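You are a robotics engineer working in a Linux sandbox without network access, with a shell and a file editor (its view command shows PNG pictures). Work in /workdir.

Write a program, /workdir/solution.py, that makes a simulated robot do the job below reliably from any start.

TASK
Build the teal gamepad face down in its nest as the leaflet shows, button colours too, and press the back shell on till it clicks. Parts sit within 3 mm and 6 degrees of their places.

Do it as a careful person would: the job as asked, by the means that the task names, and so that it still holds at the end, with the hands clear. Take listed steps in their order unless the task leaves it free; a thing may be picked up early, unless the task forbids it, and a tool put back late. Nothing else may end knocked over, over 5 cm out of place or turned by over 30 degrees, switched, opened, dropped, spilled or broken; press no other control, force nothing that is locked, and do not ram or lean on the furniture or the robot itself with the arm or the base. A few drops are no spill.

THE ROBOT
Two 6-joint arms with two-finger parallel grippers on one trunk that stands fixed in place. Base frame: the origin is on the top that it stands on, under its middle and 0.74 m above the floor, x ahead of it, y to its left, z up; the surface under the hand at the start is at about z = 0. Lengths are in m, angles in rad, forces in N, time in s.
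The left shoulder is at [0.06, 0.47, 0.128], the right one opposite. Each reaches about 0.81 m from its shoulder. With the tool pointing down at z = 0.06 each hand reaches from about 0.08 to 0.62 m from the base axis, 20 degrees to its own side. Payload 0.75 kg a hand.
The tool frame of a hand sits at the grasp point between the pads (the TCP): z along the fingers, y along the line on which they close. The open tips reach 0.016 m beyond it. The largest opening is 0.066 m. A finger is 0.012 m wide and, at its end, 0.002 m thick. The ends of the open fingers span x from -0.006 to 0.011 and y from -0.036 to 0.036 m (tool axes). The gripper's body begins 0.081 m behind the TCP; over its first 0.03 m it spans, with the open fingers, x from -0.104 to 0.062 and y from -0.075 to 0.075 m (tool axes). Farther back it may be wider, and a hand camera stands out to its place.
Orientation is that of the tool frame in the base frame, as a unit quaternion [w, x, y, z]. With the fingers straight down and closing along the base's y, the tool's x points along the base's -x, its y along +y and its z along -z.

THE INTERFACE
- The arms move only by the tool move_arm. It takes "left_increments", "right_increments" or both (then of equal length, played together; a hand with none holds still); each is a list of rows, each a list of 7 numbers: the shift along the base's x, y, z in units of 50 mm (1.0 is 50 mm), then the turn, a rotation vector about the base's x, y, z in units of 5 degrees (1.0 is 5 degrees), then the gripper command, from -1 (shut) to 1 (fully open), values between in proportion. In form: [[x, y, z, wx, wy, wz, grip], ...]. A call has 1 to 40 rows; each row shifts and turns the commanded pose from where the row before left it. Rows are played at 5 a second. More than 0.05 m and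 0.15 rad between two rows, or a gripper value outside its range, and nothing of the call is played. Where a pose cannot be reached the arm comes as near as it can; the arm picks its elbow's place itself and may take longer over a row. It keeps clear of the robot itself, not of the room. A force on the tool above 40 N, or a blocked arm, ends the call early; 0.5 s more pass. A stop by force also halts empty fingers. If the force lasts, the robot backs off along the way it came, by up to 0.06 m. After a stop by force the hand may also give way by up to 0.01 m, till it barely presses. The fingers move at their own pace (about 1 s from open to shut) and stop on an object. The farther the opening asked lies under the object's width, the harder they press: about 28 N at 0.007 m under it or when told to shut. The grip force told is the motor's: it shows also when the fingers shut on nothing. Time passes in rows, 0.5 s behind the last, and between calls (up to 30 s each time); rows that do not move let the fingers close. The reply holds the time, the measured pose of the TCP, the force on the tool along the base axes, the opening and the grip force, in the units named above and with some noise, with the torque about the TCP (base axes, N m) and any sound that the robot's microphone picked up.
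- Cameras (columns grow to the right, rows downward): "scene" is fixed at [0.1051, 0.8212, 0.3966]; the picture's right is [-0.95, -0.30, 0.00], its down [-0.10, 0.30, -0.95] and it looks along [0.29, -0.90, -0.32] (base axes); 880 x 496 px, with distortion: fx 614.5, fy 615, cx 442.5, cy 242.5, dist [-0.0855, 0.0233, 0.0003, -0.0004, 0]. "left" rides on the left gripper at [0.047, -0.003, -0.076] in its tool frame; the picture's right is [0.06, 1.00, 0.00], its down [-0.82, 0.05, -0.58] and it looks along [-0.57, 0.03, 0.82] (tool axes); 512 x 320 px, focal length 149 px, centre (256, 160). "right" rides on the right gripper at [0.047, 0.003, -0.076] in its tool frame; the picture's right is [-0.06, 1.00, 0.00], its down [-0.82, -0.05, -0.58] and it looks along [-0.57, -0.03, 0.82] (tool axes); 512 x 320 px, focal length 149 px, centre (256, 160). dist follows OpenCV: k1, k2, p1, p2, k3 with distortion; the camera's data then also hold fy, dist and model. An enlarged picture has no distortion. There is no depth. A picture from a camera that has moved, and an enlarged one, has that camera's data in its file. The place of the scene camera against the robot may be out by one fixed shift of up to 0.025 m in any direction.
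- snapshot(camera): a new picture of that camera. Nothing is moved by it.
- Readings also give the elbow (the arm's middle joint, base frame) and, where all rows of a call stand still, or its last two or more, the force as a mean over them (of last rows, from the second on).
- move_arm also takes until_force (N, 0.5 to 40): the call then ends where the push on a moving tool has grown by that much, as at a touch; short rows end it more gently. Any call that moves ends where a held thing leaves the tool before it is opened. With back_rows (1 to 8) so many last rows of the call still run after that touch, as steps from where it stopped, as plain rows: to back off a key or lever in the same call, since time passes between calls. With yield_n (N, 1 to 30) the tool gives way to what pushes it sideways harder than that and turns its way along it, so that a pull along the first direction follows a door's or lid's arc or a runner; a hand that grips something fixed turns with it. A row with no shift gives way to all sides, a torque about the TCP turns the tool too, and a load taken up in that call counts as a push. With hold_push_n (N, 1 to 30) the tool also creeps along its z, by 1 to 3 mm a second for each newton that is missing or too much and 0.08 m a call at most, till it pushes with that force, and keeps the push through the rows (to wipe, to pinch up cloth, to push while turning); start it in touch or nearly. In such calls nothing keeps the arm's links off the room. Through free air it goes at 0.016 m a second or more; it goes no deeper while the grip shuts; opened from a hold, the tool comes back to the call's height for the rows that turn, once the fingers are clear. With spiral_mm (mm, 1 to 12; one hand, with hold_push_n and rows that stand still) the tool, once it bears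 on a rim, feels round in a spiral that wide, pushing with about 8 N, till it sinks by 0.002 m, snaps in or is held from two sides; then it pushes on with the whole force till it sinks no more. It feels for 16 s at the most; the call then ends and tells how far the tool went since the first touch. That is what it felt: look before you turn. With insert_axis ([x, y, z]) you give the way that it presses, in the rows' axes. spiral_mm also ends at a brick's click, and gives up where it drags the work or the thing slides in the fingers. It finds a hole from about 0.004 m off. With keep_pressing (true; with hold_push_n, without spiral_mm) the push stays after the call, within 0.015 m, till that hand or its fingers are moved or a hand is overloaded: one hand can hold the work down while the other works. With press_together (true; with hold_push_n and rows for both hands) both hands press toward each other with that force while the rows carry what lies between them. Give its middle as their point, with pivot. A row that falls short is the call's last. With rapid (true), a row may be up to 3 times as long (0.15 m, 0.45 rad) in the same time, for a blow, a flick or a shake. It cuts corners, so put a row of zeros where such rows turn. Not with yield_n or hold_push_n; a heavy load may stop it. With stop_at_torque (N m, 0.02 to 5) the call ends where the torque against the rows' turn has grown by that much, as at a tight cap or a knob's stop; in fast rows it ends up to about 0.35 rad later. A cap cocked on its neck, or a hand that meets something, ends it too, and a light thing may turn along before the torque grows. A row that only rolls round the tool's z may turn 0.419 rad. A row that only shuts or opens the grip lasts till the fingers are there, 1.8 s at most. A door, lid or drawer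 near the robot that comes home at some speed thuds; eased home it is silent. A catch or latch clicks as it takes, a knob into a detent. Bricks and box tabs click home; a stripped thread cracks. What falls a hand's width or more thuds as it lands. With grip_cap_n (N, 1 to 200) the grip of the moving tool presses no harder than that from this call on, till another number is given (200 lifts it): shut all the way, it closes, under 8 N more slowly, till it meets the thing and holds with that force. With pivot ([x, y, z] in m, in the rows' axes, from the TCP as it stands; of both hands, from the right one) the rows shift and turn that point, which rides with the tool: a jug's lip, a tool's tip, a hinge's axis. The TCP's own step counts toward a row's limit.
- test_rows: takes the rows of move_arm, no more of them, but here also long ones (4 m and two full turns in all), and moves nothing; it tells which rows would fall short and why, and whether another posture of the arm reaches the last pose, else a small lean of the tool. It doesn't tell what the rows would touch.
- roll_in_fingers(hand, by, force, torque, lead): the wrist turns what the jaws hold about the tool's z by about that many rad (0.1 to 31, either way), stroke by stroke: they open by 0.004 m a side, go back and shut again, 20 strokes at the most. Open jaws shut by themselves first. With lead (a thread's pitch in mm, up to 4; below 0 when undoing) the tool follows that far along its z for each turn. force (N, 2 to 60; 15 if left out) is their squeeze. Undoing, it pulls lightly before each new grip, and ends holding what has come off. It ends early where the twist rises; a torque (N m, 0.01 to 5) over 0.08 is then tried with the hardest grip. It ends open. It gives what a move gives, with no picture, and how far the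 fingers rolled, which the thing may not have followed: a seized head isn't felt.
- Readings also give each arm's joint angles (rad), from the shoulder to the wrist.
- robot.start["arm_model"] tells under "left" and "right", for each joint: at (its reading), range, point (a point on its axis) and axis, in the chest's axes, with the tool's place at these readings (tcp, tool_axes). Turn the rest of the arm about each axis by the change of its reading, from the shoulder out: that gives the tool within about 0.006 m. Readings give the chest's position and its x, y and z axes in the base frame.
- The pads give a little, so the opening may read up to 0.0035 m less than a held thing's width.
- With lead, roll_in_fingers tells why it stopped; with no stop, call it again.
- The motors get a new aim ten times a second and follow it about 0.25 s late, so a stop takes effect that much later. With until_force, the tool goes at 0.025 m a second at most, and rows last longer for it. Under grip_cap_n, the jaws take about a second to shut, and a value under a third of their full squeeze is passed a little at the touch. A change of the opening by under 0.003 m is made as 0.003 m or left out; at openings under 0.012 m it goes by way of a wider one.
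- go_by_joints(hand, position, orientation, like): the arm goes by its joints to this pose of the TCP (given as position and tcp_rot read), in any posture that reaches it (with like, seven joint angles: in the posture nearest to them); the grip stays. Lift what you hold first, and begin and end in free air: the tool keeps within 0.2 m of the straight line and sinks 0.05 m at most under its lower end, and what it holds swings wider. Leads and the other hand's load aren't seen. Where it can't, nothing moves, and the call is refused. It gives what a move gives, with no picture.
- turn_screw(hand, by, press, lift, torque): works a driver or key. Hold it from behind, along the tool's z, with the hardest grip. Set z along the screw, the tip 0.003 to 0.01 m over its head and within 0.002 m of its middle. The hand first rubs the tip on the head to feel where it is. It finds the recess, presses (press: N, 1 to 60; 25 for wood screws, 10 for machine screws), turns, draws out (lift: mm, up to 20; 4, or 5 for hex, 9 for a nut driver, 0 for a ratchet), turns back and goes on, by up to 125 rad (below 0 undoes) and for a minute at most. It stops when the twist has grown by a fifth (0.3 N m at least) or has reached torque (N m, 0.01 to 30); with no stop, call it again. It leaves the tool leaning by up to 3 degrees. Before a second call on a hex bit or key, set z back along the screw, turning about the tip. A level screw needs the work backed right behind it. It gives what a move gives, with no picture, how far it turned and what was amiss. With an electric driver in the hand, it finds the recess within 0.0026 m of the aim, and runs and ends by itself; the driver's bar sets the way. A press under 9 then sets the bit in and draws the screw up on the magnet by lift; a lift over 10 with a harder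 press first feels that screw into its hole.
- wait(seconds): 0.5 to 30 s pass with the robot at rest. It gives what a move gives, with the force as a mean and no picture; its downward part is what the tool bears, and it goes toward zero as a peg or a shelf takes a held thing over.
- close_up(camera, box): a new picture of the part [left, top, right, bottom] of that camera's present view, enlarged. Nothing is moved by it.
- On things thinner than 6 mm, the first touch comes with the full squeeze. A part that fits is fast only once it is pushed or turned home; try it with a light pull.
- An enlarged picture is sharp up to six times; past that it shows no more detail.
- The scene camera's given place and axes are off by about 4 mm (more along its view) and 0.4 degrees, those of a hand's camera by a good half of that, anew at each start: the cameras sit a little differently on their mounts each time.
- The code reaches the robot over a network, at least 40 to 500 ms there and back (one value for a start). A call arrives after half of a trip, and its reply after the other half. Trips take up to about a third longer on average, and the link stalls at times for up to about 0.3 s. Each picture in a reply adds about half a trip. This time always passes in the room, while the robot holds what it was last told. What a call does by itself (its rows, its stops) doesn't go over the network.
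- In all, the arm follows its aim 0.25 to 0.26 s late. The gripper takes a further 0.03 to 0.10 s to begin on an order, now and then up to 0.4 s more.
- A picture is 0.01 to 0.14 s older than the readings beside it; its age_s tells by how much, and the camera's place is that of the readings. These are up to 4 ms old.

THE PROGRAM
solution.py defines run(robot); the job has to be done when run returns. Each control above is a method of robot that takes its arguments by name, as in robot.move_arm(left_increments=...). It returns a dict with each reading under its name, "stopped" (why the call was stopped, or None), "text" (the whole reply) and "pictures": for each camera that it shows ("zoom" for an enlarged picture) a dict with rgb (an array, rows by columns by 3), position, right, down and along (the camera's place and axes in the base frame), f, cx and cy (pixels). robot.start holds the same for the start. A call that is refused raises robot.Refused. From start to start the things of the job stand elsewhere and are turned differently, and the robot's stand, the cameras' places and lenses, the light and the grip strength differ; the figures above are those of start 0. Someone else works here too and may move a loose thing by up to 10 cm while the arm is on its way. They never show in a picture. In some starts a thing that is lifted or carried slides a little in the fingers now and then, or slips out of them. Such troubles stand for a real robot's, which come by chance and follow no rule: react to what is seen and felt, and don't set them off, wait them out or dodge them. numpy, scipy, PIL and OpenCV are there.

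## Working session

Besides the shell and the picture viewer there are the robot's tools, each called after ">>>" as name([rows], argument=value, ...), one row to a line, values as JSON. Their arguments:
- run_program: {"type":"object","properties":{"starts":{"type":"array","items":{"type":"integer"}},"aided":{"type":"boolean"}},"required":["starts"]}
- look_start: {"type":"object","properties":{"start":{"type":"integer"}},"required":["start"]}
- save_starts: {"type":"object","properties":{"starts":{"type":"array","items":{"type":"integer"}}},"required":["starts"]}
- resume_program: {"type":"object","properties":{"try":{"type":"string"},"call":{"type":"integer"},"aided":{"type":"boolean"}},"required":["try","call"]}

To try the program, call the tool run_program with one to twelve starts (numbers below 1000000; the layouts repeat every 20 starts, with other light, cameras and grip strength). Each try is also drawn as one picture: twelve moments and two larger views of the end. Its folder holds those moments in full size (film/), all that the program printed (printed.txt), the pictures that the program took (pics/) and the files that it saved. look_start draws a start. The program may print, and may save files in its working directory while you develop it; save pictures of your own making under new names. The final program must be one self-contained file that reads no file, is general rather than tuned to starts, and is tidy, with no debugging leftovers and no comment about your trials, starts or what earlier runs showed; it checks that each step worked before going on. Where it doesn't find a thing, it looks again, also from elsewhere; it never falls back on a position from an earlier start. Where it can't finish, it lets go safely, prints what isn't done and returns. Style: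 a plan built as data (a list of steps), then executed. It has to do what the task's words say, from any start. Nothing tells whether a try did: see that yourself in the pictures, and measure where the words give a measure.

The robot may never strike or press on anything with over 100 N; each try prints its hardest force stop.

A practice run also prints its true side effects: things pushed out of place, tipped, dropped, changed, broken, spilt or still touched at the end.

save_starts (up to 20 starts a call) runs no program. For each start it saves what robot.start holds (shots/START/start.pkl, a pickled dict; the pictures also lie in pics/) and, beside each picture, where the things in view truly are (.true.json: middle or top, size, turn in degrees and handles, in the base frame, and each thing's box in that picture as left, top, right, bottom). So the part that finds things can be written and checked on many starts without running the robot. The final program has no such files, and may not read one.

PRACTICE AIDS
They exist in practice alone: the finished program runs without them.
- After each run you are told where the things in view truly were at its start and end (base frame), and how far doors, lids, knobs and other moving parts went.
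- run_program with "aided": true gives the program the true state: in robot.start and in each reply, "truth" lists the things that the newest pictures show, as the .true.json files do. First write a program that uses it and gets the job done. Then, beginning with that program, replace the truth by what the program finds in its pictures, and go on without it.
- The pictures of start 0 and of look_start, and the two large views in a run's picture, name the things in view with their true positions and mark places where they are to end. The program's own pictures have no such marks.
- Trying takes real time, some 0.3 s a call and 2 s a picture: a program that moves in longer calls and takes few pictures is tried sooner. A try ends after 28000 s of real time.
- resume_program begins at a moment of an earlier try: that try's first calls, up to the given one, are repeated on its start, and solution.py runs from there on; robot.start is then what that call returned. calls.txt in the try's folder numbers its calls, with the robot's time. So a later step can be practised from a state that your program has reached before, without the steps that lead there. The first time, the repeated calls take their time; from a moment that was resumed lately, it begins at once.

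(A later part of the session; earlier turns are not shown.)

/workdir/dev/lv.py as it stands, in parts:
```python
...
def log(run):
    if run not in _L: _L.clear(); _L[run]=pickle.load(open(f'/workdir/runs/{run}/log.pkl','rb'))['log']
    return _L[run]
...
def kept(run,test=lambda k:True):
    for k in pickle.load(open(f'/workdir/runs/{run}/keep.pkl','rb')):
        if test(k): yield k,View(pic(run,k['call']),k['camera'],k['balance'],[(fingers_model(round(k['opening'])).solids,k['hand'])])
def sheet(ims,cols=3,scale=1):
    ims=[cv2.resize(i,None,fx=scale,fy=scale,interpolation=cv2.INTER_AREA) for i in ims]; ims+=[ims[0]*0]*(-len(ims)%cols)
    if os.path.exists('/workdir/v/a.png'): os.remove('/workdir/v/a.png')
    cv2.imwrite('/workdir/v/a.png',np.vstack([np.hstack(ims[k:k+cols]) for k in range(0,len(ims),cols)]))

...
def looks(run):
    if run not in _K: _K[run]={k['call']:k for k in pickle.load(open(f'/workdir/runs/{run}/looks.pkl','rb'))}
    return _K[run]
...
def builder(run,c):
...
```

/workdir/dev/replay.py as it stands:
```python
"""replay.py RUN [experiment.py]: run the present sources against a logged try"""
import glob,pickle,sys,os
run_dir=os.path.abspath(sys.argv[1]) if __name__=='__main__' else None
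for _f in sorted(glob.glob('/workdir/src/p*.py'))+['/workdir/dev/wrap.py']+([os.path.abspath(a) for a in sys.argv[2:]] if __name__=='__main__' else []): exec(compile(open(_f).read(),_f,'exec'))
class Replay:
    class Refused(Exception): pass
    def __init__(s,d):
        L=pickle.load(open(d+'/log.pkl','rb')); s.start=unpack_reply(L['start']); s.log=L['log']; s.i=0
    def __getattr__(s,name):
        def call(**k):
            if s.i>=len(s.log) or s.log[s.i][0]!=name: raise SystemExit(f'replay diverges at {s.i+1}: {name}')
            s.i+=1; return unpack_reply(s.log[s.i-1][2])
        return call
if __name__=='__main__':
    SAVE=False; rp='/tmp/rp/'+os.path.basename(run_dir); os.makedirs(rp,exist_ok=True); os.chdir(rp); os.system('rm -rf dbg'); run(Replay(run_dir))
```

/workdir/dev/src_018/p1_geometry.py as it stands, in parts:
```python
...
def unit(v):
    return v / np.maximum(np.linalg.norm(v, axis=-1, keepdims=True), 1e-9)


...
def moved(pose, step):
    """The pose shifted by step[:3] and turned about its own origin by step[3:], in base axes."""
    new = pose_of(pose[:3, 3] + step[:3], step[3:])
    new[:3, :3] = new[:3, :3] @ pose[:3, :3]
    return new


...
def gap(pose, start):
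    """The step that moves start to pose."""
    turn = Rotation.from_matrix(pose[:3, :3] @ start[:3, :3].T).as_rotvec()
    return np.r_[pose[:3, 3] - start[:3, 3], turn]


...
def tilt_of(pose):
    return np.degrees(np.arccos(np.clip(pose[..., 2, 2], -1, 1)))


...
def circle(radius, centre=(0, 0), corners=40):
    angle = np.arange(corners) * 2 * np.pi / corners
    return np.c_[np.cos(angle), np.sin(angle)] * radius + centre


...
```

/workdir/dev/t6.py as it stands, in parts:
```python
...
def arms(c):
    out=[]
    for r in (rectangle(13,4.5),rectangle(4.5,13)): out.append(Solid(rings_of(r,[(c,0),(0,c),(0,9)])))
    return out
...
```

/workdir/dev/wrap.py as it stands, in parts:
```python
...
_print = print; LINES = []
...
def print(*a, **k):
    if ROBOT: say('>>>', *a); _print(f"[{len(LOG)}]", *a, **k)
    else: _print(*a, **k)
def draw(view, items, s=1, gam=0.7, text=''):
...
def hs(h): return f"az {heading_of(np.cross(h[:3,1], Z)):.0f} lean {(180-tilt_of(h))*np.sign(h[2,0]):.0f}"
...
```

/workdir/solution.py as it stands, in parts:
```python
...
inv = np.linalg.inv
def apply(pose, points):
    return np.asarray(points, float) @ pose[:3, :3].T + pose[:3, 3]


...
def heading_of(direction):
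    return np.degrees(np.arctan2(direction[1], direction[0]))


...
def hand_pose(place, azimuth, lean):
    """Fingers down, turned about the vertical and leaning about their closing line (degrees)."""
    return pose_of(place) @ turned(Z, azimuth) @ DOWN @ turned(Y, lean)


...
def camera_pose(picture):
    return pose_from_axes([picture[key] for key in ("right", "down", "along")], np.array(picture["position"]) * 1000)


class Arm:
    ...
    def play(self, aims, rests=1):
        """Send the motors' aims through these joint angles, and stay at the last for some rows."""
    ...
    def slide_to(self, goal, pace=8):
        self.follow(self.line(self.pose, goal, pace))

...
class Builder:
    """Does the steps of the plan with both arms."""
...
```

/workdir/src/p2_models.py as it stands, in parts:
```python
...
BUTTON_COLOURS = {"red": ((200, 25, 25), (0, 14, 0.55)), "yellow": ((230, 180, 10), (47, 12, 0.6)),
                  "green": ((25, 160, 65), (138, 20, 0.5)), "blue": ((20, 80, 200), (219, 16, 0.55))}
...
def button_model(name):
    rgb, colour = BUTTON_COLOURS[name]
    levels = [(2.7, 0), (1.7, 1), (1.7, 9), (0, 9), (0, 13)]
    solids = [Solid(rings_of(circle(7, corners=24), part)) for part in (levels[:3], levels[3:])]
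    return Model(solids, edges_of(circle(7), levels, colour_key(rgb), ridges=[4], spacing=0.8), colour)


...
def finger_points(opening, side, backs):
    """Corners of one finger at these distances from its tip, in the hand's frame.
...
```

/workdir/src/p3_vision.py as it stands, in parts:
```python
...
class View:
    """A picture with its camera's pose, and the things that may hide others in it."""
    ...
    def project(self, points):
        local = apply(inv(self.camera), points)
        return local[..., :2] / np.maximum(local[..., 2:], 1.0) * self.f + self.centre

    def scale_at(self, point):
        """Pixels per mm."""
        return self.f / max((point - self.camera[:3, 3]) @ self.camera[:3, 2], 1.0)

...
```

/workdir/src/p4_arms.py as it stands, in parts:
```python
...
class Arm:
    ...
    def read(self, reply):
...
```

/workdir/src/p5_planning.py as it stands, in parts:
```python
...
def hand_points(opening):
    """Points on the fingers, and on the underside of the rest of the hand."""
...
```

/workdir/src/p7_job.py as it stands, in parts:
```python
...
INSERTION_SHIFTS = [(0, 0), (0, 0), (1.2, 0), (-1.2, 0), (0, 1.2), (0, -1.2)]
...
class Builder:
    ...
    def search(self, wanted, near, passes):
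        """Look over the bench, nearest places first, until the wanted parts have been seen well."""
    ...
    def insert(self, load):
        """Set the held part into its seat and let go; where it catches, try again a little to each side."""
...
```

View /workdir/v/a.png

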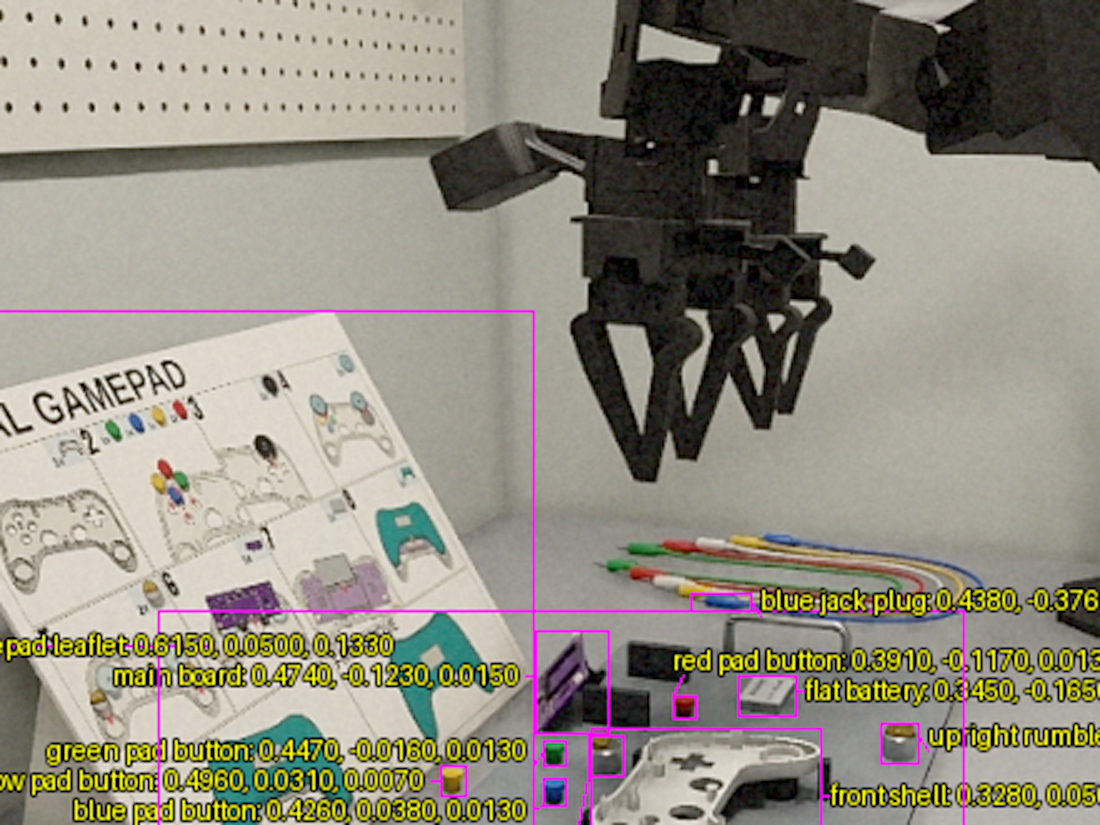

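```bash
cd /workdir; cat dev/build.sh; cat > dev/exp_hand.py <<'E'

def experiment(robot):
    b = Builder(robot); arm = b.arms[0]; out = []
    cam = camera_pose(robot.start["pictures"]["scene"])
    place = np.array([300., 300, 260])
    sight = heading_of(place - cam[:3, 3])
    for az, op in ((sight, 66), (sight, 20), (sight + 90, 66)):
        arm.grip = op
        arm.slide_to(hand_pose(place, az, 0), 30); arm.play([], rests=6)
        p = robot.start["pictures"]["scene"]
        c = apply(inv(cam), place + 90 * Z); u = c[:2] / c[2] * p["f"] + [p["cx"], p["cy"]]
        r = robot.close_up(camera="scene", box=[float(max(0, u[0] - 240)), float(max(0, u[1] - 140)), float(u[0] + 240), float(u[1] + 140)])
        out.append((r["pictures"]["zoom"], arm.pose, arm.opening))
    pickle.dump(out, open("hand.pkl", "wb"))
E
dev/build.sh; cat dev/exp_hand.py >> solution.py
```

```text
#!/bin/bash
# build.sh [experiment.py]  -> dev solution ; build.sh final -> clean solution
cd /workdir
if [ "$1" = final ]; then cat src/p*.py > solution.py; else cat src/p*.py dev/wrap.py $1 > solution.py; fi
python3 -m py_compile solution.py && rm -rf __pycache__
```

>>> run_program(starts=[0])

```text
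start 0: the program ran to its end; ended at 15 s after 9 calls; force stops 0; side effects: none; picture: runs/020_start0/film.png
truly, at the start (base frame, m): red pad button middle [0.391, -0.117, 0.013], turned 118.0 degrees; yellow pad button middle [0.496, 0.031, 0.007], turned 95.0 degrees; blue pad button middle [0.426, 0.038, 0.013], turned 29.0 degrees; green pad button middle [0.447, -0.016, 0.013], turned 86.0 degrees; direction cross middle [0.234, 0.289, 0.014], turned 38.0 degrees; contact pad middle [0.305, 0.24, 0.016], turned -90.0 degrees; contact pad middle [0.305, 0.3, 0.016], turned -90.0 degrees; main board middle [0.474, -0.123, 0.015], turned -69.0 degrees; flat battery middle [0.345, -0.165, 0.011], turned -90.0 degrees; upright rumble motor middle [0.413, -0.017, 0.017], turned -80.0 degrees; upright rumble motor middle [0.241, -0.096, 0.017], turned 29.0 degrees; teal back shell middle [0.416, 0.245, 0.015], turned -90.0 degrees; front shell middle [0.328, 0.05, 0.032], turned -90.0 degrees; grey work board middle [0.35, 0.05, 0.022], turned -90.0 degrees; teal gamepad leaflet middle [0.615, 0.05, 0.133], turned -90.0 degrees; blue jack plug middle [0.438, -0.376, 0.006], turned -90.0 degrees
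truly, at the end (base frame, m): red pad button middle [0.391, -0.117, 0.013], turned 118.0 degrees; yellow pad button middle [0.496, 0.031, 0.007], turned 95.0 degrees; blue pad button middle [0.426, 0.038, 0.013], turned 29.0 degrees; green pad button middle [0.447, -0.016, 0.013], turned 86.0 degrees; direction cross middle [0.234, 0.289, 0.014], turned 38.0 degrees; contact pad middle [0.305, 0.24, 0.016], turned -90.0 degrees; contact pad middle [0.305, 0.3, 0.016], turned -90.0 degrees; main board middle [0.474, -0.123, 0.015], turned -69.0 degrees; flat battery middle [0.345, -0.165, 0.011], turned -90.0 degrees; upright rumble motor middle [0.413, -0.017, 0.017], turned -80.0 degrees; upright rumble motor middle [0.241, -0.096, 0.017], turned 29.0 degrees; teal back shell middle [0.416, 0.245, 0.015], turned -90.0 degrees; front shell middle [0.328, 0.05, 0.032], turned -90.0 degrees; grey work board middle [0.35, 0.05, 0.022], turned -90.0 degrees; teal gamepad leaflet middle [0.615, 0.05, 0.133], turned -90.0 degrees; blue jack plug middle [0.438, -0.376, 0.006], turned -90.0 degrees
[9] sim 15 real 17 cpu 1
```

```bash
cd /workdir/dev; cat > q.py <<'E'
from lv import *
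from replay import _print
out=pickle.load(open('/workdir/runs/020_start0/hand.pkl','rb')); ims=[]
for p,hand,op in out:
    v=View(p,camera_pose(p),np.ones(3),[]); im=(255*np.clip(v.rgb[...,::-1]/255,0,1)**0.6).astype(np.uint8).copy()
    f,b=hand_points(round(op))
    for q,c in ((f,(0,255,0)),(b,(0,0,255))):
        for u in v.project(apply(hand,q)): cv2.circle(im,tuple(np.round(u).astype(int)),1,c,-1)
    _print(im.shape, v.scale_at(hand[:3,3]))
    ims.append(im[:,130:750])
sheet(ims,3)
E
python3 q.py
```

```text
(497, 880, 3) 1.9279223053668262
(497, 880, 3) 1.9164264777560305
(497, 880, 3) 1.931923279811682
```

View /workdir/v/a.png

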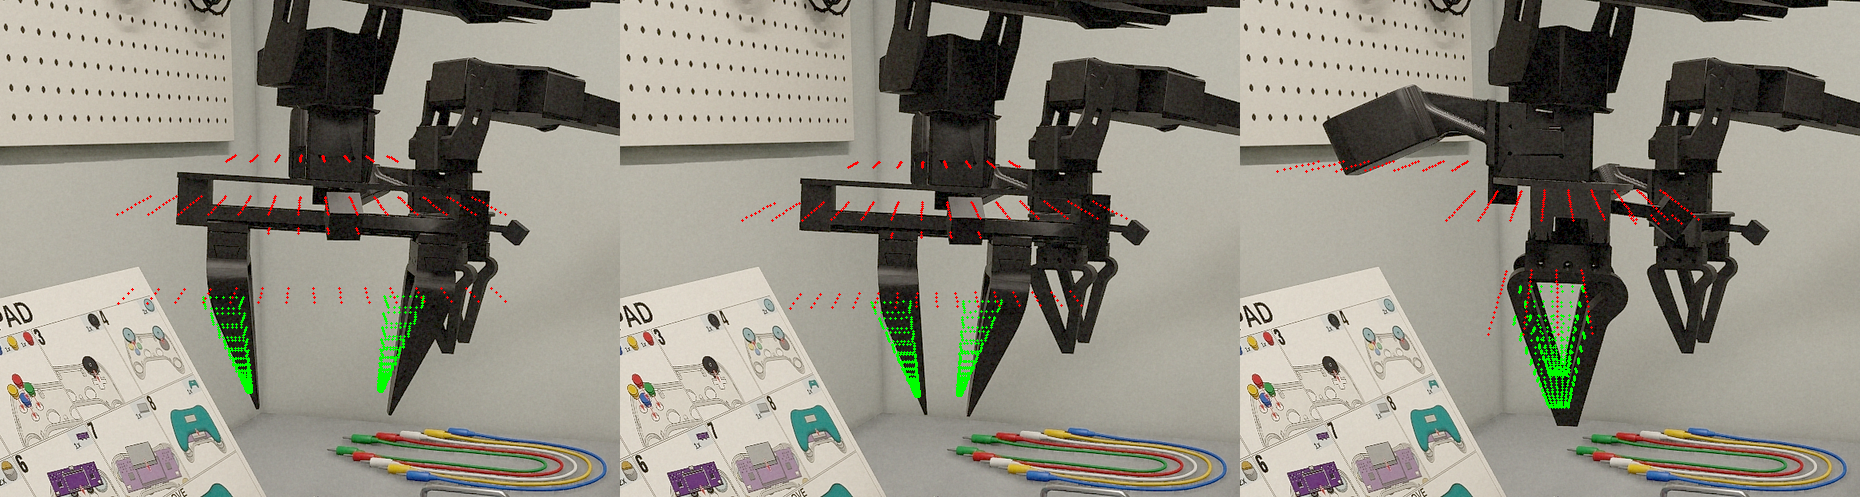

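```bash
cd /workdir/dev; cat > q.py <<'E'
from lv import *
from replay import _print
out=pickle.load(open('/workdir/runs/020_start0/hand.pkl','rb')); ims=[]
for (p,hand,op),du,x0 in zip([out[0],out[2]],[(8,19),(7,19)],(280,330)):
    v=View(p,camera_pose(p),np.ones(3),[]); im=(255*np.clip(v.rgb[...,::-1]/255,0,1)**0.5).astype(np.uint8).copy()
    s=3; im=cv2.resize(im,None,fx=s,fy=s,interpolation=cv2.INTER_CUBIC)
    for side in (1,-1):
        R=finger_points(op,side,(0,10,20,30,45,60,75))
        for r in R: cv2.polylines(im,[np.round((v.project(apply(hand,r))+du)*s).astype(np.int32)],True,(0,255,0) if side>0 else (0,200,255),1)
    ims.append(im[160*s:440*s,x0*s:(x0+300)*s])
sheet(ims,2)
E
python3 q.py
```

```text
(no output)
```

View /workdir/v/a.png

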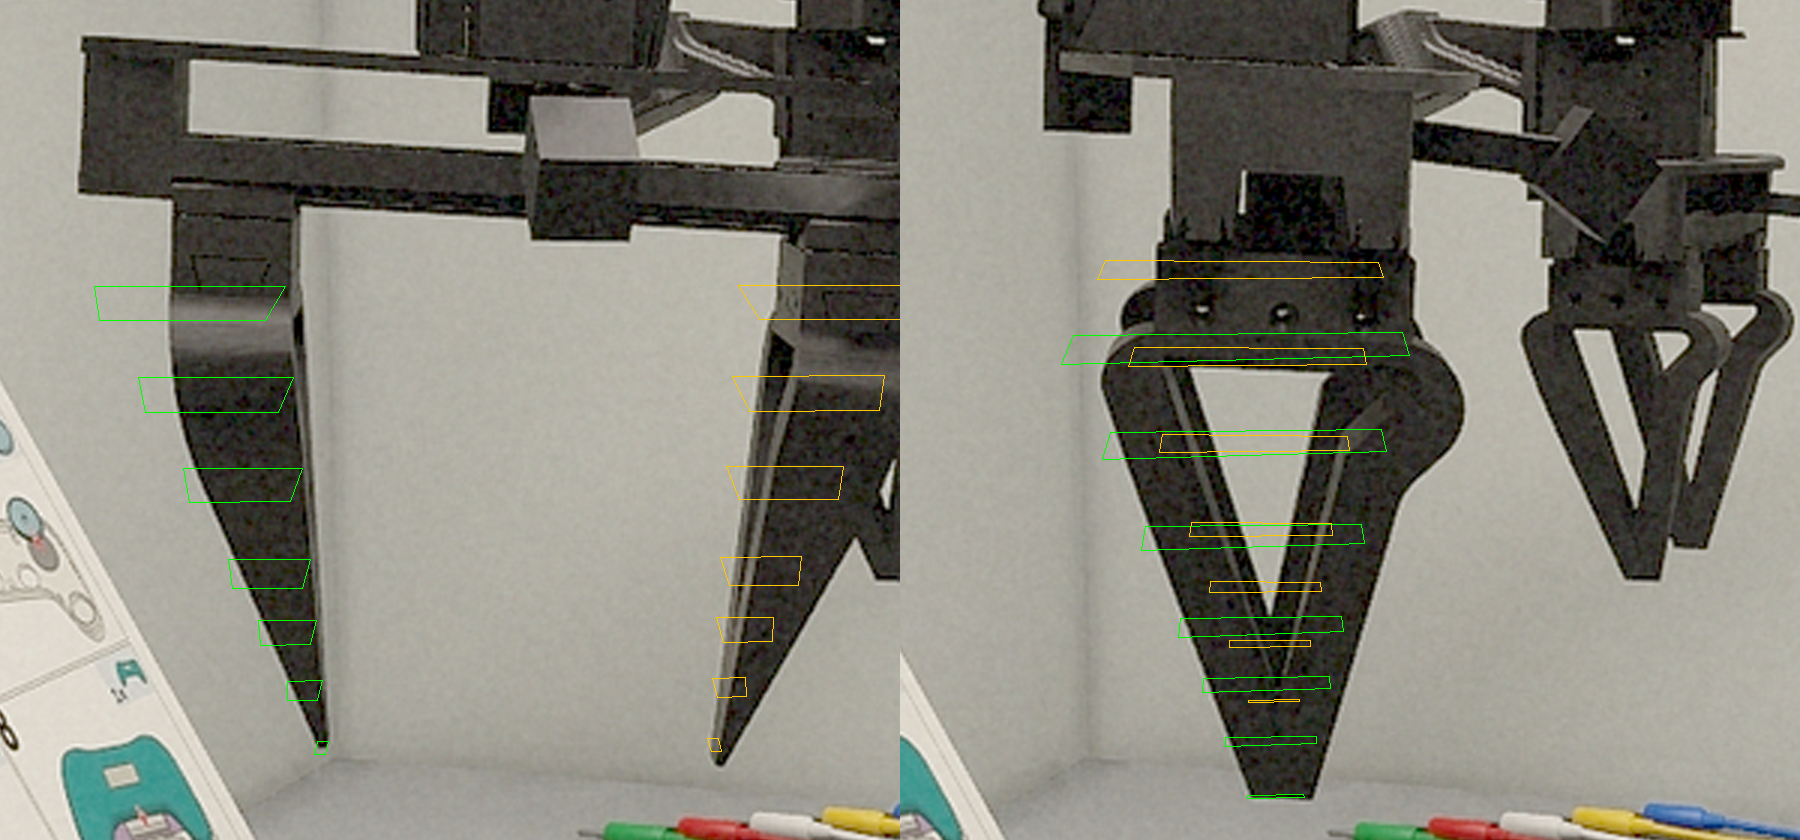

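```bash
cd /workdir; sed -n '/===== yellow/,$p' runs/019_start35/dev.txt | cut -c1-210 | head -34; cat > dev/ins.py <<'E'
import re,sys,glob,collections
rows=collections.defaultdict(list)
for f in sorted(sum([glob.glob(f'/workdir/runs/{a}*/dev.txt') for a in sys.argv[1:]],[])):
    name=None; L=open(f).read().split('\n'); run=f.split('/')[-2][-2:]
    for i,l in enumerate(L):
        m=re.search('===== (.*)',l)
        if m: name=m.group(1).split()[-1]
        m=re.search(r'down insert left (\S+) \[(.*?)\] (.*)',l)
        if m:
            g=[float(x) for x in m.group(2).split()]; force=m.group(3).split()[-1].split('/')[-1]; res='ok'
            for k in L[i+1:]:
                if 'down insert' in k: res='RETRY'; break
                if 'Trouble' in k: res='BAD' if 'sit right' in k else 'NOGO'; break
                if '=====' in k: break
            rows[name].append((float(m.group(1))-1.5,(g[0]**2+g[1]**2)**.5,force,res,run))
for n,r in rows.items():
    r.sort(); ok=[x for x in r if x[3]=='ok']
    print(n,len(r),'ok heights',' '.join(f'{x[0]:.1f}' for x in ok[::max(1,len(ok)//8)]),'| top',' '.join(f'{x[0]:.1f}/{x[1]:.1f}/{x[2]}' for x in ok[-3:]))
    print('    ',' '.join(f'{x[3]}{x[4]}:{x[0]:.1f}/{x[1]:.1f}/{x[2]}' for x in r if x[3]!='ok'))
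E
python3 dev/ins.py 018 019
```

```text
[96 211s] ===== yellow button
[98 216s] located [440.9  49.4  -0.3] tilt 7.7 yaw 6.5 s0.97
[98 216s] plan left final c3.2 w14 o26.0 pick az -173 lean 11 put az 75 lean 5 q3 1.01
[102 234s]   pick q1.00 n63 [-2.5 -1.1 -0.7 -1.1 12.7  0.6] 
[109 252s]   down pick left -1.5 [-3.1  5.4 -1.5  0.  -0.1  0.1] 16.0/8.0/-0 14.7/6.1/-1 9.0/7.5/-3 11.7/3.7/3 5.8/6.5/2 1.5/7.1/-1 -1.5/6.3/-2
[111 255s]   grip 12.6
[117 271s]   see_shell q0.98 n182 [ 0.6 -0.4 -0.1  0.2  0.3 -0. ] 
[118 271s]   measure_load q0.75 n69 [ 1.5  0.3 -1.3 -1.1 -1.6 -1.1] 
[118 271s]   measure_load q0.96 n57 [ -0.1  -0.1  -3.    0.7 -13.5   0.6] 
[126 281s]   down insert left 3.7 [ 0.7 -0.8  3.6 -0.2 -0.3  0. ] 14.8/1.6/0 9.2/0.3/-0 7.6/0.3/-0 8.4/0.5/-1 6.1/1.0/3 4.5/1.2/4 3.7/1.0/10
[128 283s]   see_shell q0.99 n178 [ 0.  -0.2 -0.4  0.1  0.3 -0. ] 
[129 283s]   measure_load q0.77 n72 [ 0.1  0.  -0.5  0.2 -0.8  1.4] 
[129 283s]   measure_load q0.95 n57 [ -1.5  -0.3  -1.8   0.8 -11.9   1.9] 
[137 294s]   down insert left 4.3 [ 1.7 -1.6  4.7 -0.4 -0.2 -0.1] 17.1/2.8/4 13.2/0.4/-0 11.9/0.2/3 8.8/1.3/4 6.1/0.4/-1 4.6/1.5/6 4.3/1.5/12
[139 296s]   see_shell q0.98 n180 [ 0.1 -0.  -0.2  0.1  0.3 -0. ] 
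[140 296s]   measure_load q0.76 n69 [-0.1 -0.1 -0.1  0.2 -0.5  0.9] 
[140 296s]   measure_load q0.92 n39 [ -1.6   0.   -1.3  -0.3 -10.9  -0.5] 
[148 306s]   down insert left 0.6 [ 0.1 -1.7  0.6 -0.4 -0.3 -0.5] 20.2/2.2/1 15.7/1.0/4 10.6/1.7/4 8.9/0.7/-0 6.9/1.4/3 5.0/2.2/6 4.4/2.3/12 0.6/1.7/5
[152 314s]   see_shell q0.41 n310 [-0.3 -0.3 -0.3 -0.2  0.1  0.2] 
[153 314s]   check q1.00 n44 [-0.8 -0.2 -2.7 -3.8  3.6 -2.5] across 1.8 along 2.1
[155 317s]   see_shell q0.44 n272 [-0.2 -0.6  0.2 -0.5  0.2  0.3] 
[156 317s]   check q1.00 n44 [-0.8 -0.4 -2.8 -3.7  3.7 -0.7] across 1.6 along 2.4
[158 322s]   see_shell q0.52 n294 [ 1.6  0.3 -0.5 -0.2  0.1  2.1] 
[159 322s]   check q0.98 n46 [-0.   0.1 -1.4 -4.   3.2 -3. ] across 1.2 along 1.0
[161 327s]   see_shell q0.32 n341 [ 0.3  1.2  2.  -0.2  0.5 -0.1] 
[162 327s]   check q0.78 n45 [ 0.6  0.6 -0.4 -5.3  4.6  0.4] across 1.6 along -0.5
[162 327s] >>> Trouble: the yellow button does not sit right.
[164 330s]   see_shell q0.55 n369 [-0.6  0.5  1.  -0.3  0.  -1. ] 
[164 330s] ===== yellow button
[168 341s] located [297.8 -39.   26.9] tilt 1.1 yaw 2.2 s0.94
[168 341s] plan right final c2.6 w14 o26.0 pick az 137 lean -1 put az 61 lean -0 q3 1.34
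[171 357s]   pick q0.56 n68 [ 0.6 -0.3 -9.7 -0.4  1.2 -0.7] 
[176 363s]   down pick left -1.3 [ 0.6  0.6 -1.3 -0.   0.1 -0.2] 11.9/0.8/2 5.5/0.9/3 2.6/0.3/5 1.6/0.2/4 -1.3/0.8/0
[177 365s]   grip 0.0
button 82 ok heights -3.7 -2.6 -2.4 -2.0 -1.7 -1.3 -1.2 -1.0 1.9 | top 0.7/1.5/14 0.9/1.5/9 1.9/1.2/12
     BAD35:-0.9/1.7/5 BAD24:0.2/1.1/11 BAD32:1.1/1.4/14 BAD21:1.2/2.1/14 RETRY24:1.5/0.2/9 RETRY32:1.5/0.6/11 RETRY24:1.9/0.9/10 RETRY21:2.0/1.0/11 RETRY40:2.2/0.5/13 RETRY35:2.2/1.1/10 RETRY29:2.4/0.1/10 RETRY40:2.4/0.6/10 RETRY32:2.7/3.4/11 RETRY24:2.8/1.1/14 RETRY35:2.8/2.3/12 RETRY21:3.1/2.4/11 RETRY20:3.2/1.0/11 RETRY21:3.2/1.1/9 RETRY29:3.3/2.6/11 RETRY30:3.4/1.7/10 RETRY30:3.5/0.6/9 RETRY20:3.5/0.8/10 RETRY32:3.5/1.2/11 RETRY22:3.6/0.9/10 NOGO30:3.6/2.0/11 RETRY30:3.7/2.3/8 RETRY30:3.8/2.3/10 RETRY32:3.9/1.9/11 RETRY30:3.9/2.6/12 RETRY30:4.1/1.4/11 RETRY32:4.2/1.2/10 RETRY32:4.4/2.6/12 RETRY40:5.7/0.9/11
cross 15 ok heights -2.3 -1.6 -1.5 -1.5 -1.2 -1.2 -1.2 -1.0 -1.0 -0.9 -0.6 0.3 | top -0.9/0.5/6 -0.6/0.8/16 0.3/0.8/8
     RETRY33:2.6/1.6/11 RETRY23:3.7/1.6/13 RETRY20:4.1/2.6/9
pad 27 ok heights -1.5 -1.2 -1.0 -0.9 -0.9 -0.7 -0.3 0.5 | top 0.5/1.4/11 1.1/2.1/9 1.5/1.2/10
     BAD30:1.6/0.4/12 RETRY36:2.6/1.4/12 RETRY30:3.6/2.6/9
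motor 24 ok heights -1.7 -1.5 -1.4 -1.3 -1.3 -1.2 -1.1 -0.9 | top -0.9/0.5/7 -0.3/1.4/9 0.3/1.7/16
     
board 9 ok heights -2.2 -1.4 -1.3 -1.2 -0.9 -0.9 -0.8 -0.6 | top -0.9/1.0/8 -0.8/0.0/10 -0.6/0.7/8
     BAD22:3.6/3.3/16
battery 16 ok heights -1.2 -1.2 -1.0 -0.9 -0.9 -0.8 -0.3 1.9 | top -0.8/1.3/7 -0.3/1.0/8 1.9/1.5/12
     BAD36:1.1/2.5/14 RETRY40:2.3/0.1/9 RETRY33:3.1/3.3/11 RETRY40:3.3/1.2/9 RETRY40:4.0/1.9/13 RETRY40:4.9/0.4/13 RETRY40:5.3/1.5/11 NOGO40:7.0/0.7/8
shell 14 ok heights -1.4 -1.2 -1.0 -1.0 -0.6 0.1 | top -1.0/0.9/7 -0.6/1.0/8 0.1/1.6/10
     BAD33:-1.5/0.5/10 BAD33:-1.1/0.4/9 BAD33:-1.1/1.0/10 BAD33:-0.9/0.3/9 BAD23:-0.9/0.3/9 BAD33:-0.8/1.0/12 BAD33:0.1/1.5/11 BAD23:0.9/0.6/9
```

```bash
cd /workdir/dev; cat > an1.py <<'E'
from lv import *
from replay import _print
import re,glob
kind=sys.argv[1]; entry={'button':5.5,'cross':7,'battery':5.5,'board':8.5,'pad':5.5}[kind]
R=[]
for f in sorted(sum([glob.glob(f'/workdir/runs/{a}*/dev.txt') for a in sys.argv[2:]],[])):
    run=f.split('/')[-2]; L=open(f).read().split('\n'); b=None; att=0
    for i,l in enumerate(L):
        m=re.search('===== (.*)',l)
        if m: name=m.group(1); att=0
        m=re.search(r'plan (\w+)',l)
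        if m: side=m.group(1)
        m=re.search(r'^\[(\d+) .*down insert left (\S+) \[(.*?)\] (.*)',l)
        if m and name.endswith(kind):
            c=int(m.group(1))
            if b is None: b,_=builder(run,max(looks(run)))
            arm=[a for a in b.arms if a.side==side][0]
            g=np.array([float(x) for x in m.group(3).split()]); g[3:]=np.radians(g[3:]); steps=m.group(4).split()
            lg=log(run); arm.read(lg[c-1][2]); goal=moved(arm.pose,-g); k=c-1; P=[]
            while lg[k][0]=='move_arm': arm.read(lg[k][2]); P.insert(0,(gap(arm.pose,goal),arm.push)); k-=1
            across=unit(goal[:3,1]*(X+Y)); ahead=unit(goal[:3,0]*(X+Y))
            sh=INSERTION_SHIFTS[att]; shift=sh[0]*np.cross(across,Z)+sh[1]*across
            h=np.array([p[0][2] for p in P]); E=np.array([[(p[0][:3]+shift)@ahead,(p[0][:3]+shift)@across] for p in P])
            j=np.argmax(h<entry) if (h<entry).any() else len(h)-1
            w=np.clip((h[j-1]-entry)/max(h[j-1]-h[j],1e-3),0,1)
            ok=float(m.group(2))<2.0
            R.append((run[-2:],name[:5],side[0],att,ok,E[j-1],E[j-1]*(1-w)+E[j]*w,E[-1],h[j-1],hs(goal),float(m.group(2)))); att+=1
pickle.dump(R,open('/tmp/R.pkl','wb'))
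for side in 'lr':
  for ok in (True,False):
    r=[x for x in R if x[4]==ok and x[2]==side]
    if r: _print(side,ok,len(r),*[f"{n} {np.mean([x[k] for x in r],0)} sd {np.std([x[k] for x in r],0)}" for n,k in (('before',5),('entry',6),('end',7))])
im=np.full((500,1000,3),255,np.uint8)
for o,k in ((250,6),(750,7)):
    for r in (1,2): cv2.circle(im,(o,250),r*80,(200,200,200))
    for x in R: cv2.circle(im,(int(o+80*x[k][0]),int(250-80*x[k][1])),5,(0,160,0) if x[4] else (0,0,255),-1 if x[2]=='l' else 2)
cv2.imwrite('/workdir/v/a.png',im)
E
python3 an1.py button 018 019 2>&1 | tail
```

```text
l True 19 before [ 0.02 -0.15] sd [0.4  0.65] entry [ 0.17 -0.18] sd [0.43 0.62] end [0.19 0.07] sd [0.62 0.56]
l False 14 before [0.01 0.05] sd [0.79 0.8 ] entry [-0.06  0.12] sd [0.9 0.7] end [-0.17  0.35] sd [0.99 0.98]
r True 28 before [-0.16 -0.03] sd [0.69 0.66] entry [-0.03  0.1 ] sd [0.58 0.7 ] end [ 0.08 -0.1 ] sd [0.58 0.47]
r False 21 before [ 0.25 -0.59] sd [0.9  0.66] entry [ 0.33 -0.69] sd [0.96 0.7 ] end [ 0.53 -0.88] sd [1.16 0.96]
```

View /workdir/v/a.png

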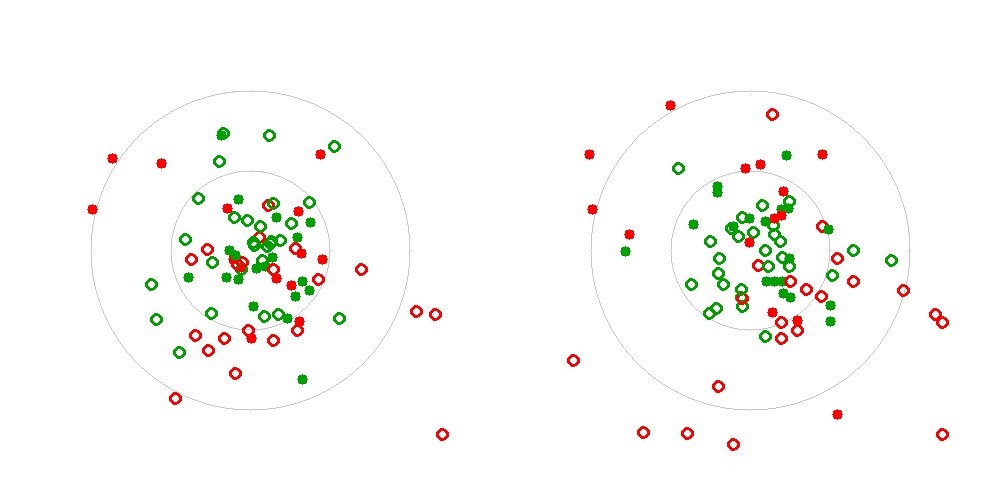

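```bash
cd /workdir/dev; python3 - <<'E'
import pickle,numpy as np
np.set_printoptions(precision=1,suppress=True)
R=pickle.load(open('/tmp/R.pkl','rb'))
cur=None
for i,x in enumerate(R):
    nxt=R[i+1] if i+1<len(R) else None
    if x[3]==0 and x[4]: continue
    if x[3]==0: print(); print(x[0],x[1],x[2],x[9],end=': ')
    print('OK' if x[4] else 'no',x[6],'>',x[7],f'{x[10]:.1f}',end=' | ')
E
echo; sed -n '/===== red/,/===== yellow/p' ../runs/019_start30/dev.txt | grep -v see_shell| cut -c1-200 | head -24
```

```text
20 red b l az -165 lean 20: no [0.6 0.5] > [-0.1  1. ] 4.7 | no [-0.1 -0.2] > [0.4 0.7] 5.0 | OK [-0.8 -0.3] > [0.5 1.2] 0.2 | 
33 green l az -90 lean -9: no [-1.1  1.1] > [-1.5  0.2] 2.2 | 
21 red b l az -165 lean 21: no [-0.2 -0.1] > [0.1 1.1] 4.7 | no [-0.3  0.5] > [-1.   1.8] 2.7 | 
21 red b r az 179 lean 21: no [-0.3 -1.1] > [ 0.4 -0.9] 3.5 | OK [-0.3  1.5] > [-0.9  1. ] 0.3 | 
21 green r az 105 lean -6: no [ 0.9 -0.4] > [-0.2 -2.4] 4.6 | OK [0.4 0.1] > [0.  0.2] -0.9 | 
22 red b r az -1 lean -3: no [-0.2 -1.5] > [0.9 0.3] 5.1 | OK [0.3 0.1] > [0.3 0.2] -0.8 | 
24 yello r az -89 lean 21: no [-0.1 -0.2] > [ 0.1 -0.2] 3.0 | no [0.1 0.2] > [ 0.7 -0.5] 3.4 | OK [-1.2 -0.4] > [-0.4 -0.3] -1.2 | 
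24 blue  r az -165 lean 19: no [-0.2 -0.2] > [ 0.9 -0.6] 4.3 | OK [-0.8  0.1] > [ 0.2 -1.1] 1.7 | 
29 blue  r az 30 lean -1: no [-0.9 -1.9] > [-1.3 -2.3] 4.8 | OK [ 1.1 -0.9] > [ 0.2 -0.2] -1.1 | 
29 green l az -90 lean -5: no [ 0.9 -0.1] > [-0.   0.1] 3.9 | OK [ 0.6 -0.6] > [0.4 0.5] 0.5 | 
30 red b r az -180 lean 17: no [0.2 0.6] > [ 0.5 -0.4] 5.0 | no [ 2.1 -0.8] > [ 2.4 -0.9] 5.4 | no [-0.5  0. ] > [0.3 1.7] 5.2 | no [ 2.3 -0.8] > [ 2.3 -0.8] 5.6 | no [0.6 0. ] > [ 1.1 -0.1] 4.9 | no [ 1.4 -0.2] > [ 1.9 -0.5] 5.1 | 
30 blue  l az 0 lean -5: no [-1.7  1.1] > [-2.   1.2] 5.3 | OK [-0.2 -0.1] > [-0.2  0.3] 0.2 | 
32 red b r az 180 lean 19: no [ 0.6 -1. ] > [ 0.6 -1. ] 5.7 | no [ 0.3 -1.1] > [ 0.4 -1.1] 5.0 | no [-0.5 -1.3] > [-0.4 -1.7] 5.4 | no [ 2.4 -2.3] > [ 2.4 -2.3] 5.9 | no [-0.7 -1.1] > [-2.2 -1.4] 4.2 | no [-0. -1.] > [-0.8 -2.3] 2.6 | 
32 red b r az -180 lean 18: no [-0.7 -0.1] > [ 1.3 -0.4] 2.0 | 
32 yello r az 90 lean -6: no [ 0.3 -0.2] > [-0.1 -0.6] 3.0 | OK [0.1 0.1] > [-0.5 -0.8] 0.2 | 
35 yello l az 75 lean 7: no [ 0.6 -0.9] > [ 0.6 -0.9] 3.7 | no [ 0.5 -0.4] > [ 1.1 -2.1] 4.3 | OK [0.8 0.3] > [ 0.4 -0.5] 0.6 | 
40 red b l az -164 lean 25: no [ 0.  -1.1] > [0.9 1.2] 2.4 | 
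40 green l az -74 lean 8: no [ 0.6 -0. ] > [0.3 0.4] 3.7 | no [0.9 1.2] > [0.4 0.4] 3.9 | no [-2.   0.5] > [-2.   0.5] 7.2 | no [ 0.3 -0.4] > [ 0.3 -0.8] 3.4 | 
[67 183s] ===== red button
[70 192s] located [ 356.8 -137.6    6.5] tilt 0.4 yaw 9.2 s0.90
[70 192s] plan right final c3.4 w14 o26.0 pick az -66 lean 15 put az -180 lean 15 q3 1.15
[73 203s]   pick q1.00 n53 [ 0.2  0.9  0.2 -5.3 -1.   0. ] 
[77 210s]   down pick left -0.1 [-1.2 -0.7 -0.1 -0.5  0.1  0. ] 18.7/2.4/0 9.2/0.7/3 4.4/0.4/4 -0.1/1.4/2
[79 212s]   grip 12.7
[84 225s]   measure_load q0.67 n54 [-0.6 -0.2 -0.8  0.4 -2.5  0.5] 
[84 225s]   measure_load q0.87 n47 [ -2.8   0.1  -2.5  -0.  -15.7  -0.4] 
[92 236s]   down insert left 5.0 [ 0.5  0.4  5.4  0.5  0.  -0.1] 15.0/1.5/4 7.8/0.9/3 7.5/0.6/4 7.3/1.1/-1 6.4/0.5/-1 5.1/0.6/4 5.0/0.4/9
[97 242s]   measure_load q0.79 n57 [-0.3 -0.2 -0.4  0.6 -2.3  0.4] 
[97 242s]   measure_load q0.76 n55 [ 0.2 -0.4 -1.9  1.7 -4.2 -0.2] 
[103 250s]   down insert left 5.4 [ 2.4  0.9  5.4  0.3 -0.5 -0. ] 13.9/2.3/3 9.0/0.2/-1 7.1/1.1/4 5.7/1.5/8 5.4/2.3/12
[106 252s]   measure_load q0.75 n55 [-0.4 -0.1  0.1  0.6 -1.2  0.4] 
[106 252s]   measure_load q0.87 n53 [-0.4 -0.3 -0.3  0.5 -2.3  3. ] 
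[113 263s]   down insert left 5.2 [ 1.5 -1.7  5.3 -0.1 -0.4 -0.4] 18.1/1.9/1 13.4/0.5/3 7.2/1.2/2 5.9/0.9/-0 5.3/1.1/4 5.2/1.2/8
[118 269s]   measure_load q0.80 n53 [-0.  -0.1 -0.2  0.4 -0.8  0.6] 
[124 277s]   down insert left 5.6 [ 1.1  0.8  5.6  0.1 -0.2  0.1] 13.7/1.7/4 8.5/0.3/-1 6.3/0.4/3 5.9/0.3/8 5.6/1.2/11
[127 279s]   measure_load q0.92 n50 [-0.1 -0.1 -0.2  0.3 -0.6  0. ] 
[135 290s]   down insert left 4.9 [ 1.1  1.3  4.8  0.2 -0.4 -0.1] 17.9/2.0/-1 11.4/2.6/1 11.8/1.0/1 9.3/0.6/3 7.1/1.3/3 5.3/1.4/8 4.9/1.6/10
[138 292s]   measure_load q0.93 n46 [ 0.1 -0.  -0.3  0.1 -0.2  0.5] 
[145 302s]   down insert left 5.1 [ 1.9 -0.7  5.1 -0.1 -0.6 -0.1] 16.9/2.7/3 16.8/0.9/-2 12.7/0.8/4 5.5/1.6/1 5.6/1.7/5 5.1/1.9/11
[146 304s] >>> Trouble: the red button does not go into its place.
[147 306s]   grip 12.5
[150 313s]   measure_load q0.88 n46 [-0.   0.1 -0.2 -0.  -0.1 -0.2] 
```

```bash
cd /workdir/dev; cat > q.py <<'E'
from lv import *
from replay import _print
ims=[]
M=button_model('red')
for run,cs in (('019_start30',(84,97,127)),('019_start32',None),('019_start21',None),('019_start40',None)):
    K=[(k,v) for k,v in kept(run,lambda k:k['who']=='measure_load' and k['name']=='red button')]
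    seen=set()
    for k,v in K:
        if k['call'] in seen or (cs and k['call'] not in cs) or len(seen)>=(3 if cs else 1): continue
        seen.add(k['call']); u=v.project(apply(k['pose'],M.middle)).astype(int)
        im=draw(v,[(M,k['pose'])],s=2,gam=0.6); x0=np.clip(2*u[0]-240,0,1024-480); y0=np.clip(2*u[1]-220,0,640-440)
        im=im[y0:y0+440,x0:x0+480].copy(); cv2.putText(im,f"{run[-2:]} {k['call']} q{k['q']:.2f} tilt {tilt_of(k['pose']):.1f}",(3,14),0,0.5,(0,255,255),1); ims.append(im)
sheet(ims,3)
E
python3 q.py
```

```text
(no output)
```

View /workdir/v/a.png

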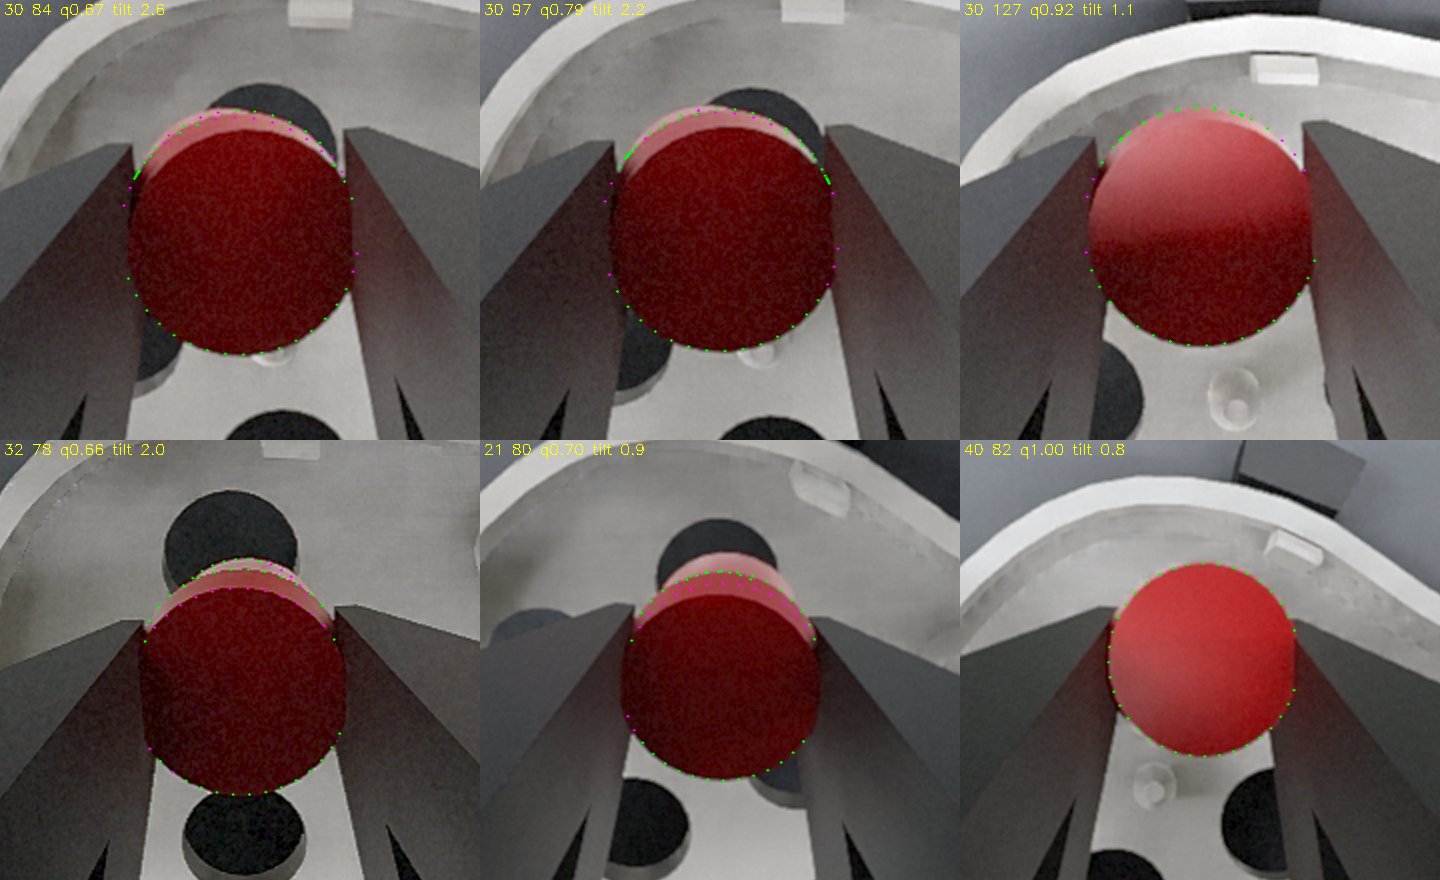

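```bash
cd /workdir/dev; cat > an2.py <<'E'
from lv import *
from replay import _print
import glob
MS={c+' button':button_model(c) for c in BUTTON_COLOURS}
ims=[]
for run in sorted(f.split('/')[-1] for f in glob.glob('/workdir/runs/01[89]_*')):
    last=None
    for k,v in kept(run,lambda k:k['who']=='measure_load' and k['name'] in MS):
        if k['name']==last: continue
        last=k['name']; M=MS[last]; held=inv(k['hand'])@k['prior']; g=inv(held)
        lean=(180-tilt_of(g))*np.sign(g[2,0])
        if abs(lean)>40: continue
        u=v.project(apply(k['prior'],(0,0,11))).astype(int)
        im=draw(v,[(M,k['prior'])],s=1,gam=0.6); x0=np.clip(u[0]-80,0,512-160); y0=np.clip(u[1]-100,0,320-170)
        im=im[y0:y0+170,x0:x0+160].copy(); cv2.putText(im,f"{run[-2:]} {k['call']} L{lean:.0f}",(3,12),0,0.42,(0,255,255),1); ims.append((lean,im))
ims.sort(key=lambda x:x[0]); sheet([i for _,i in ims],10)
E
python3 an2.py
```

```text
(no output)
```

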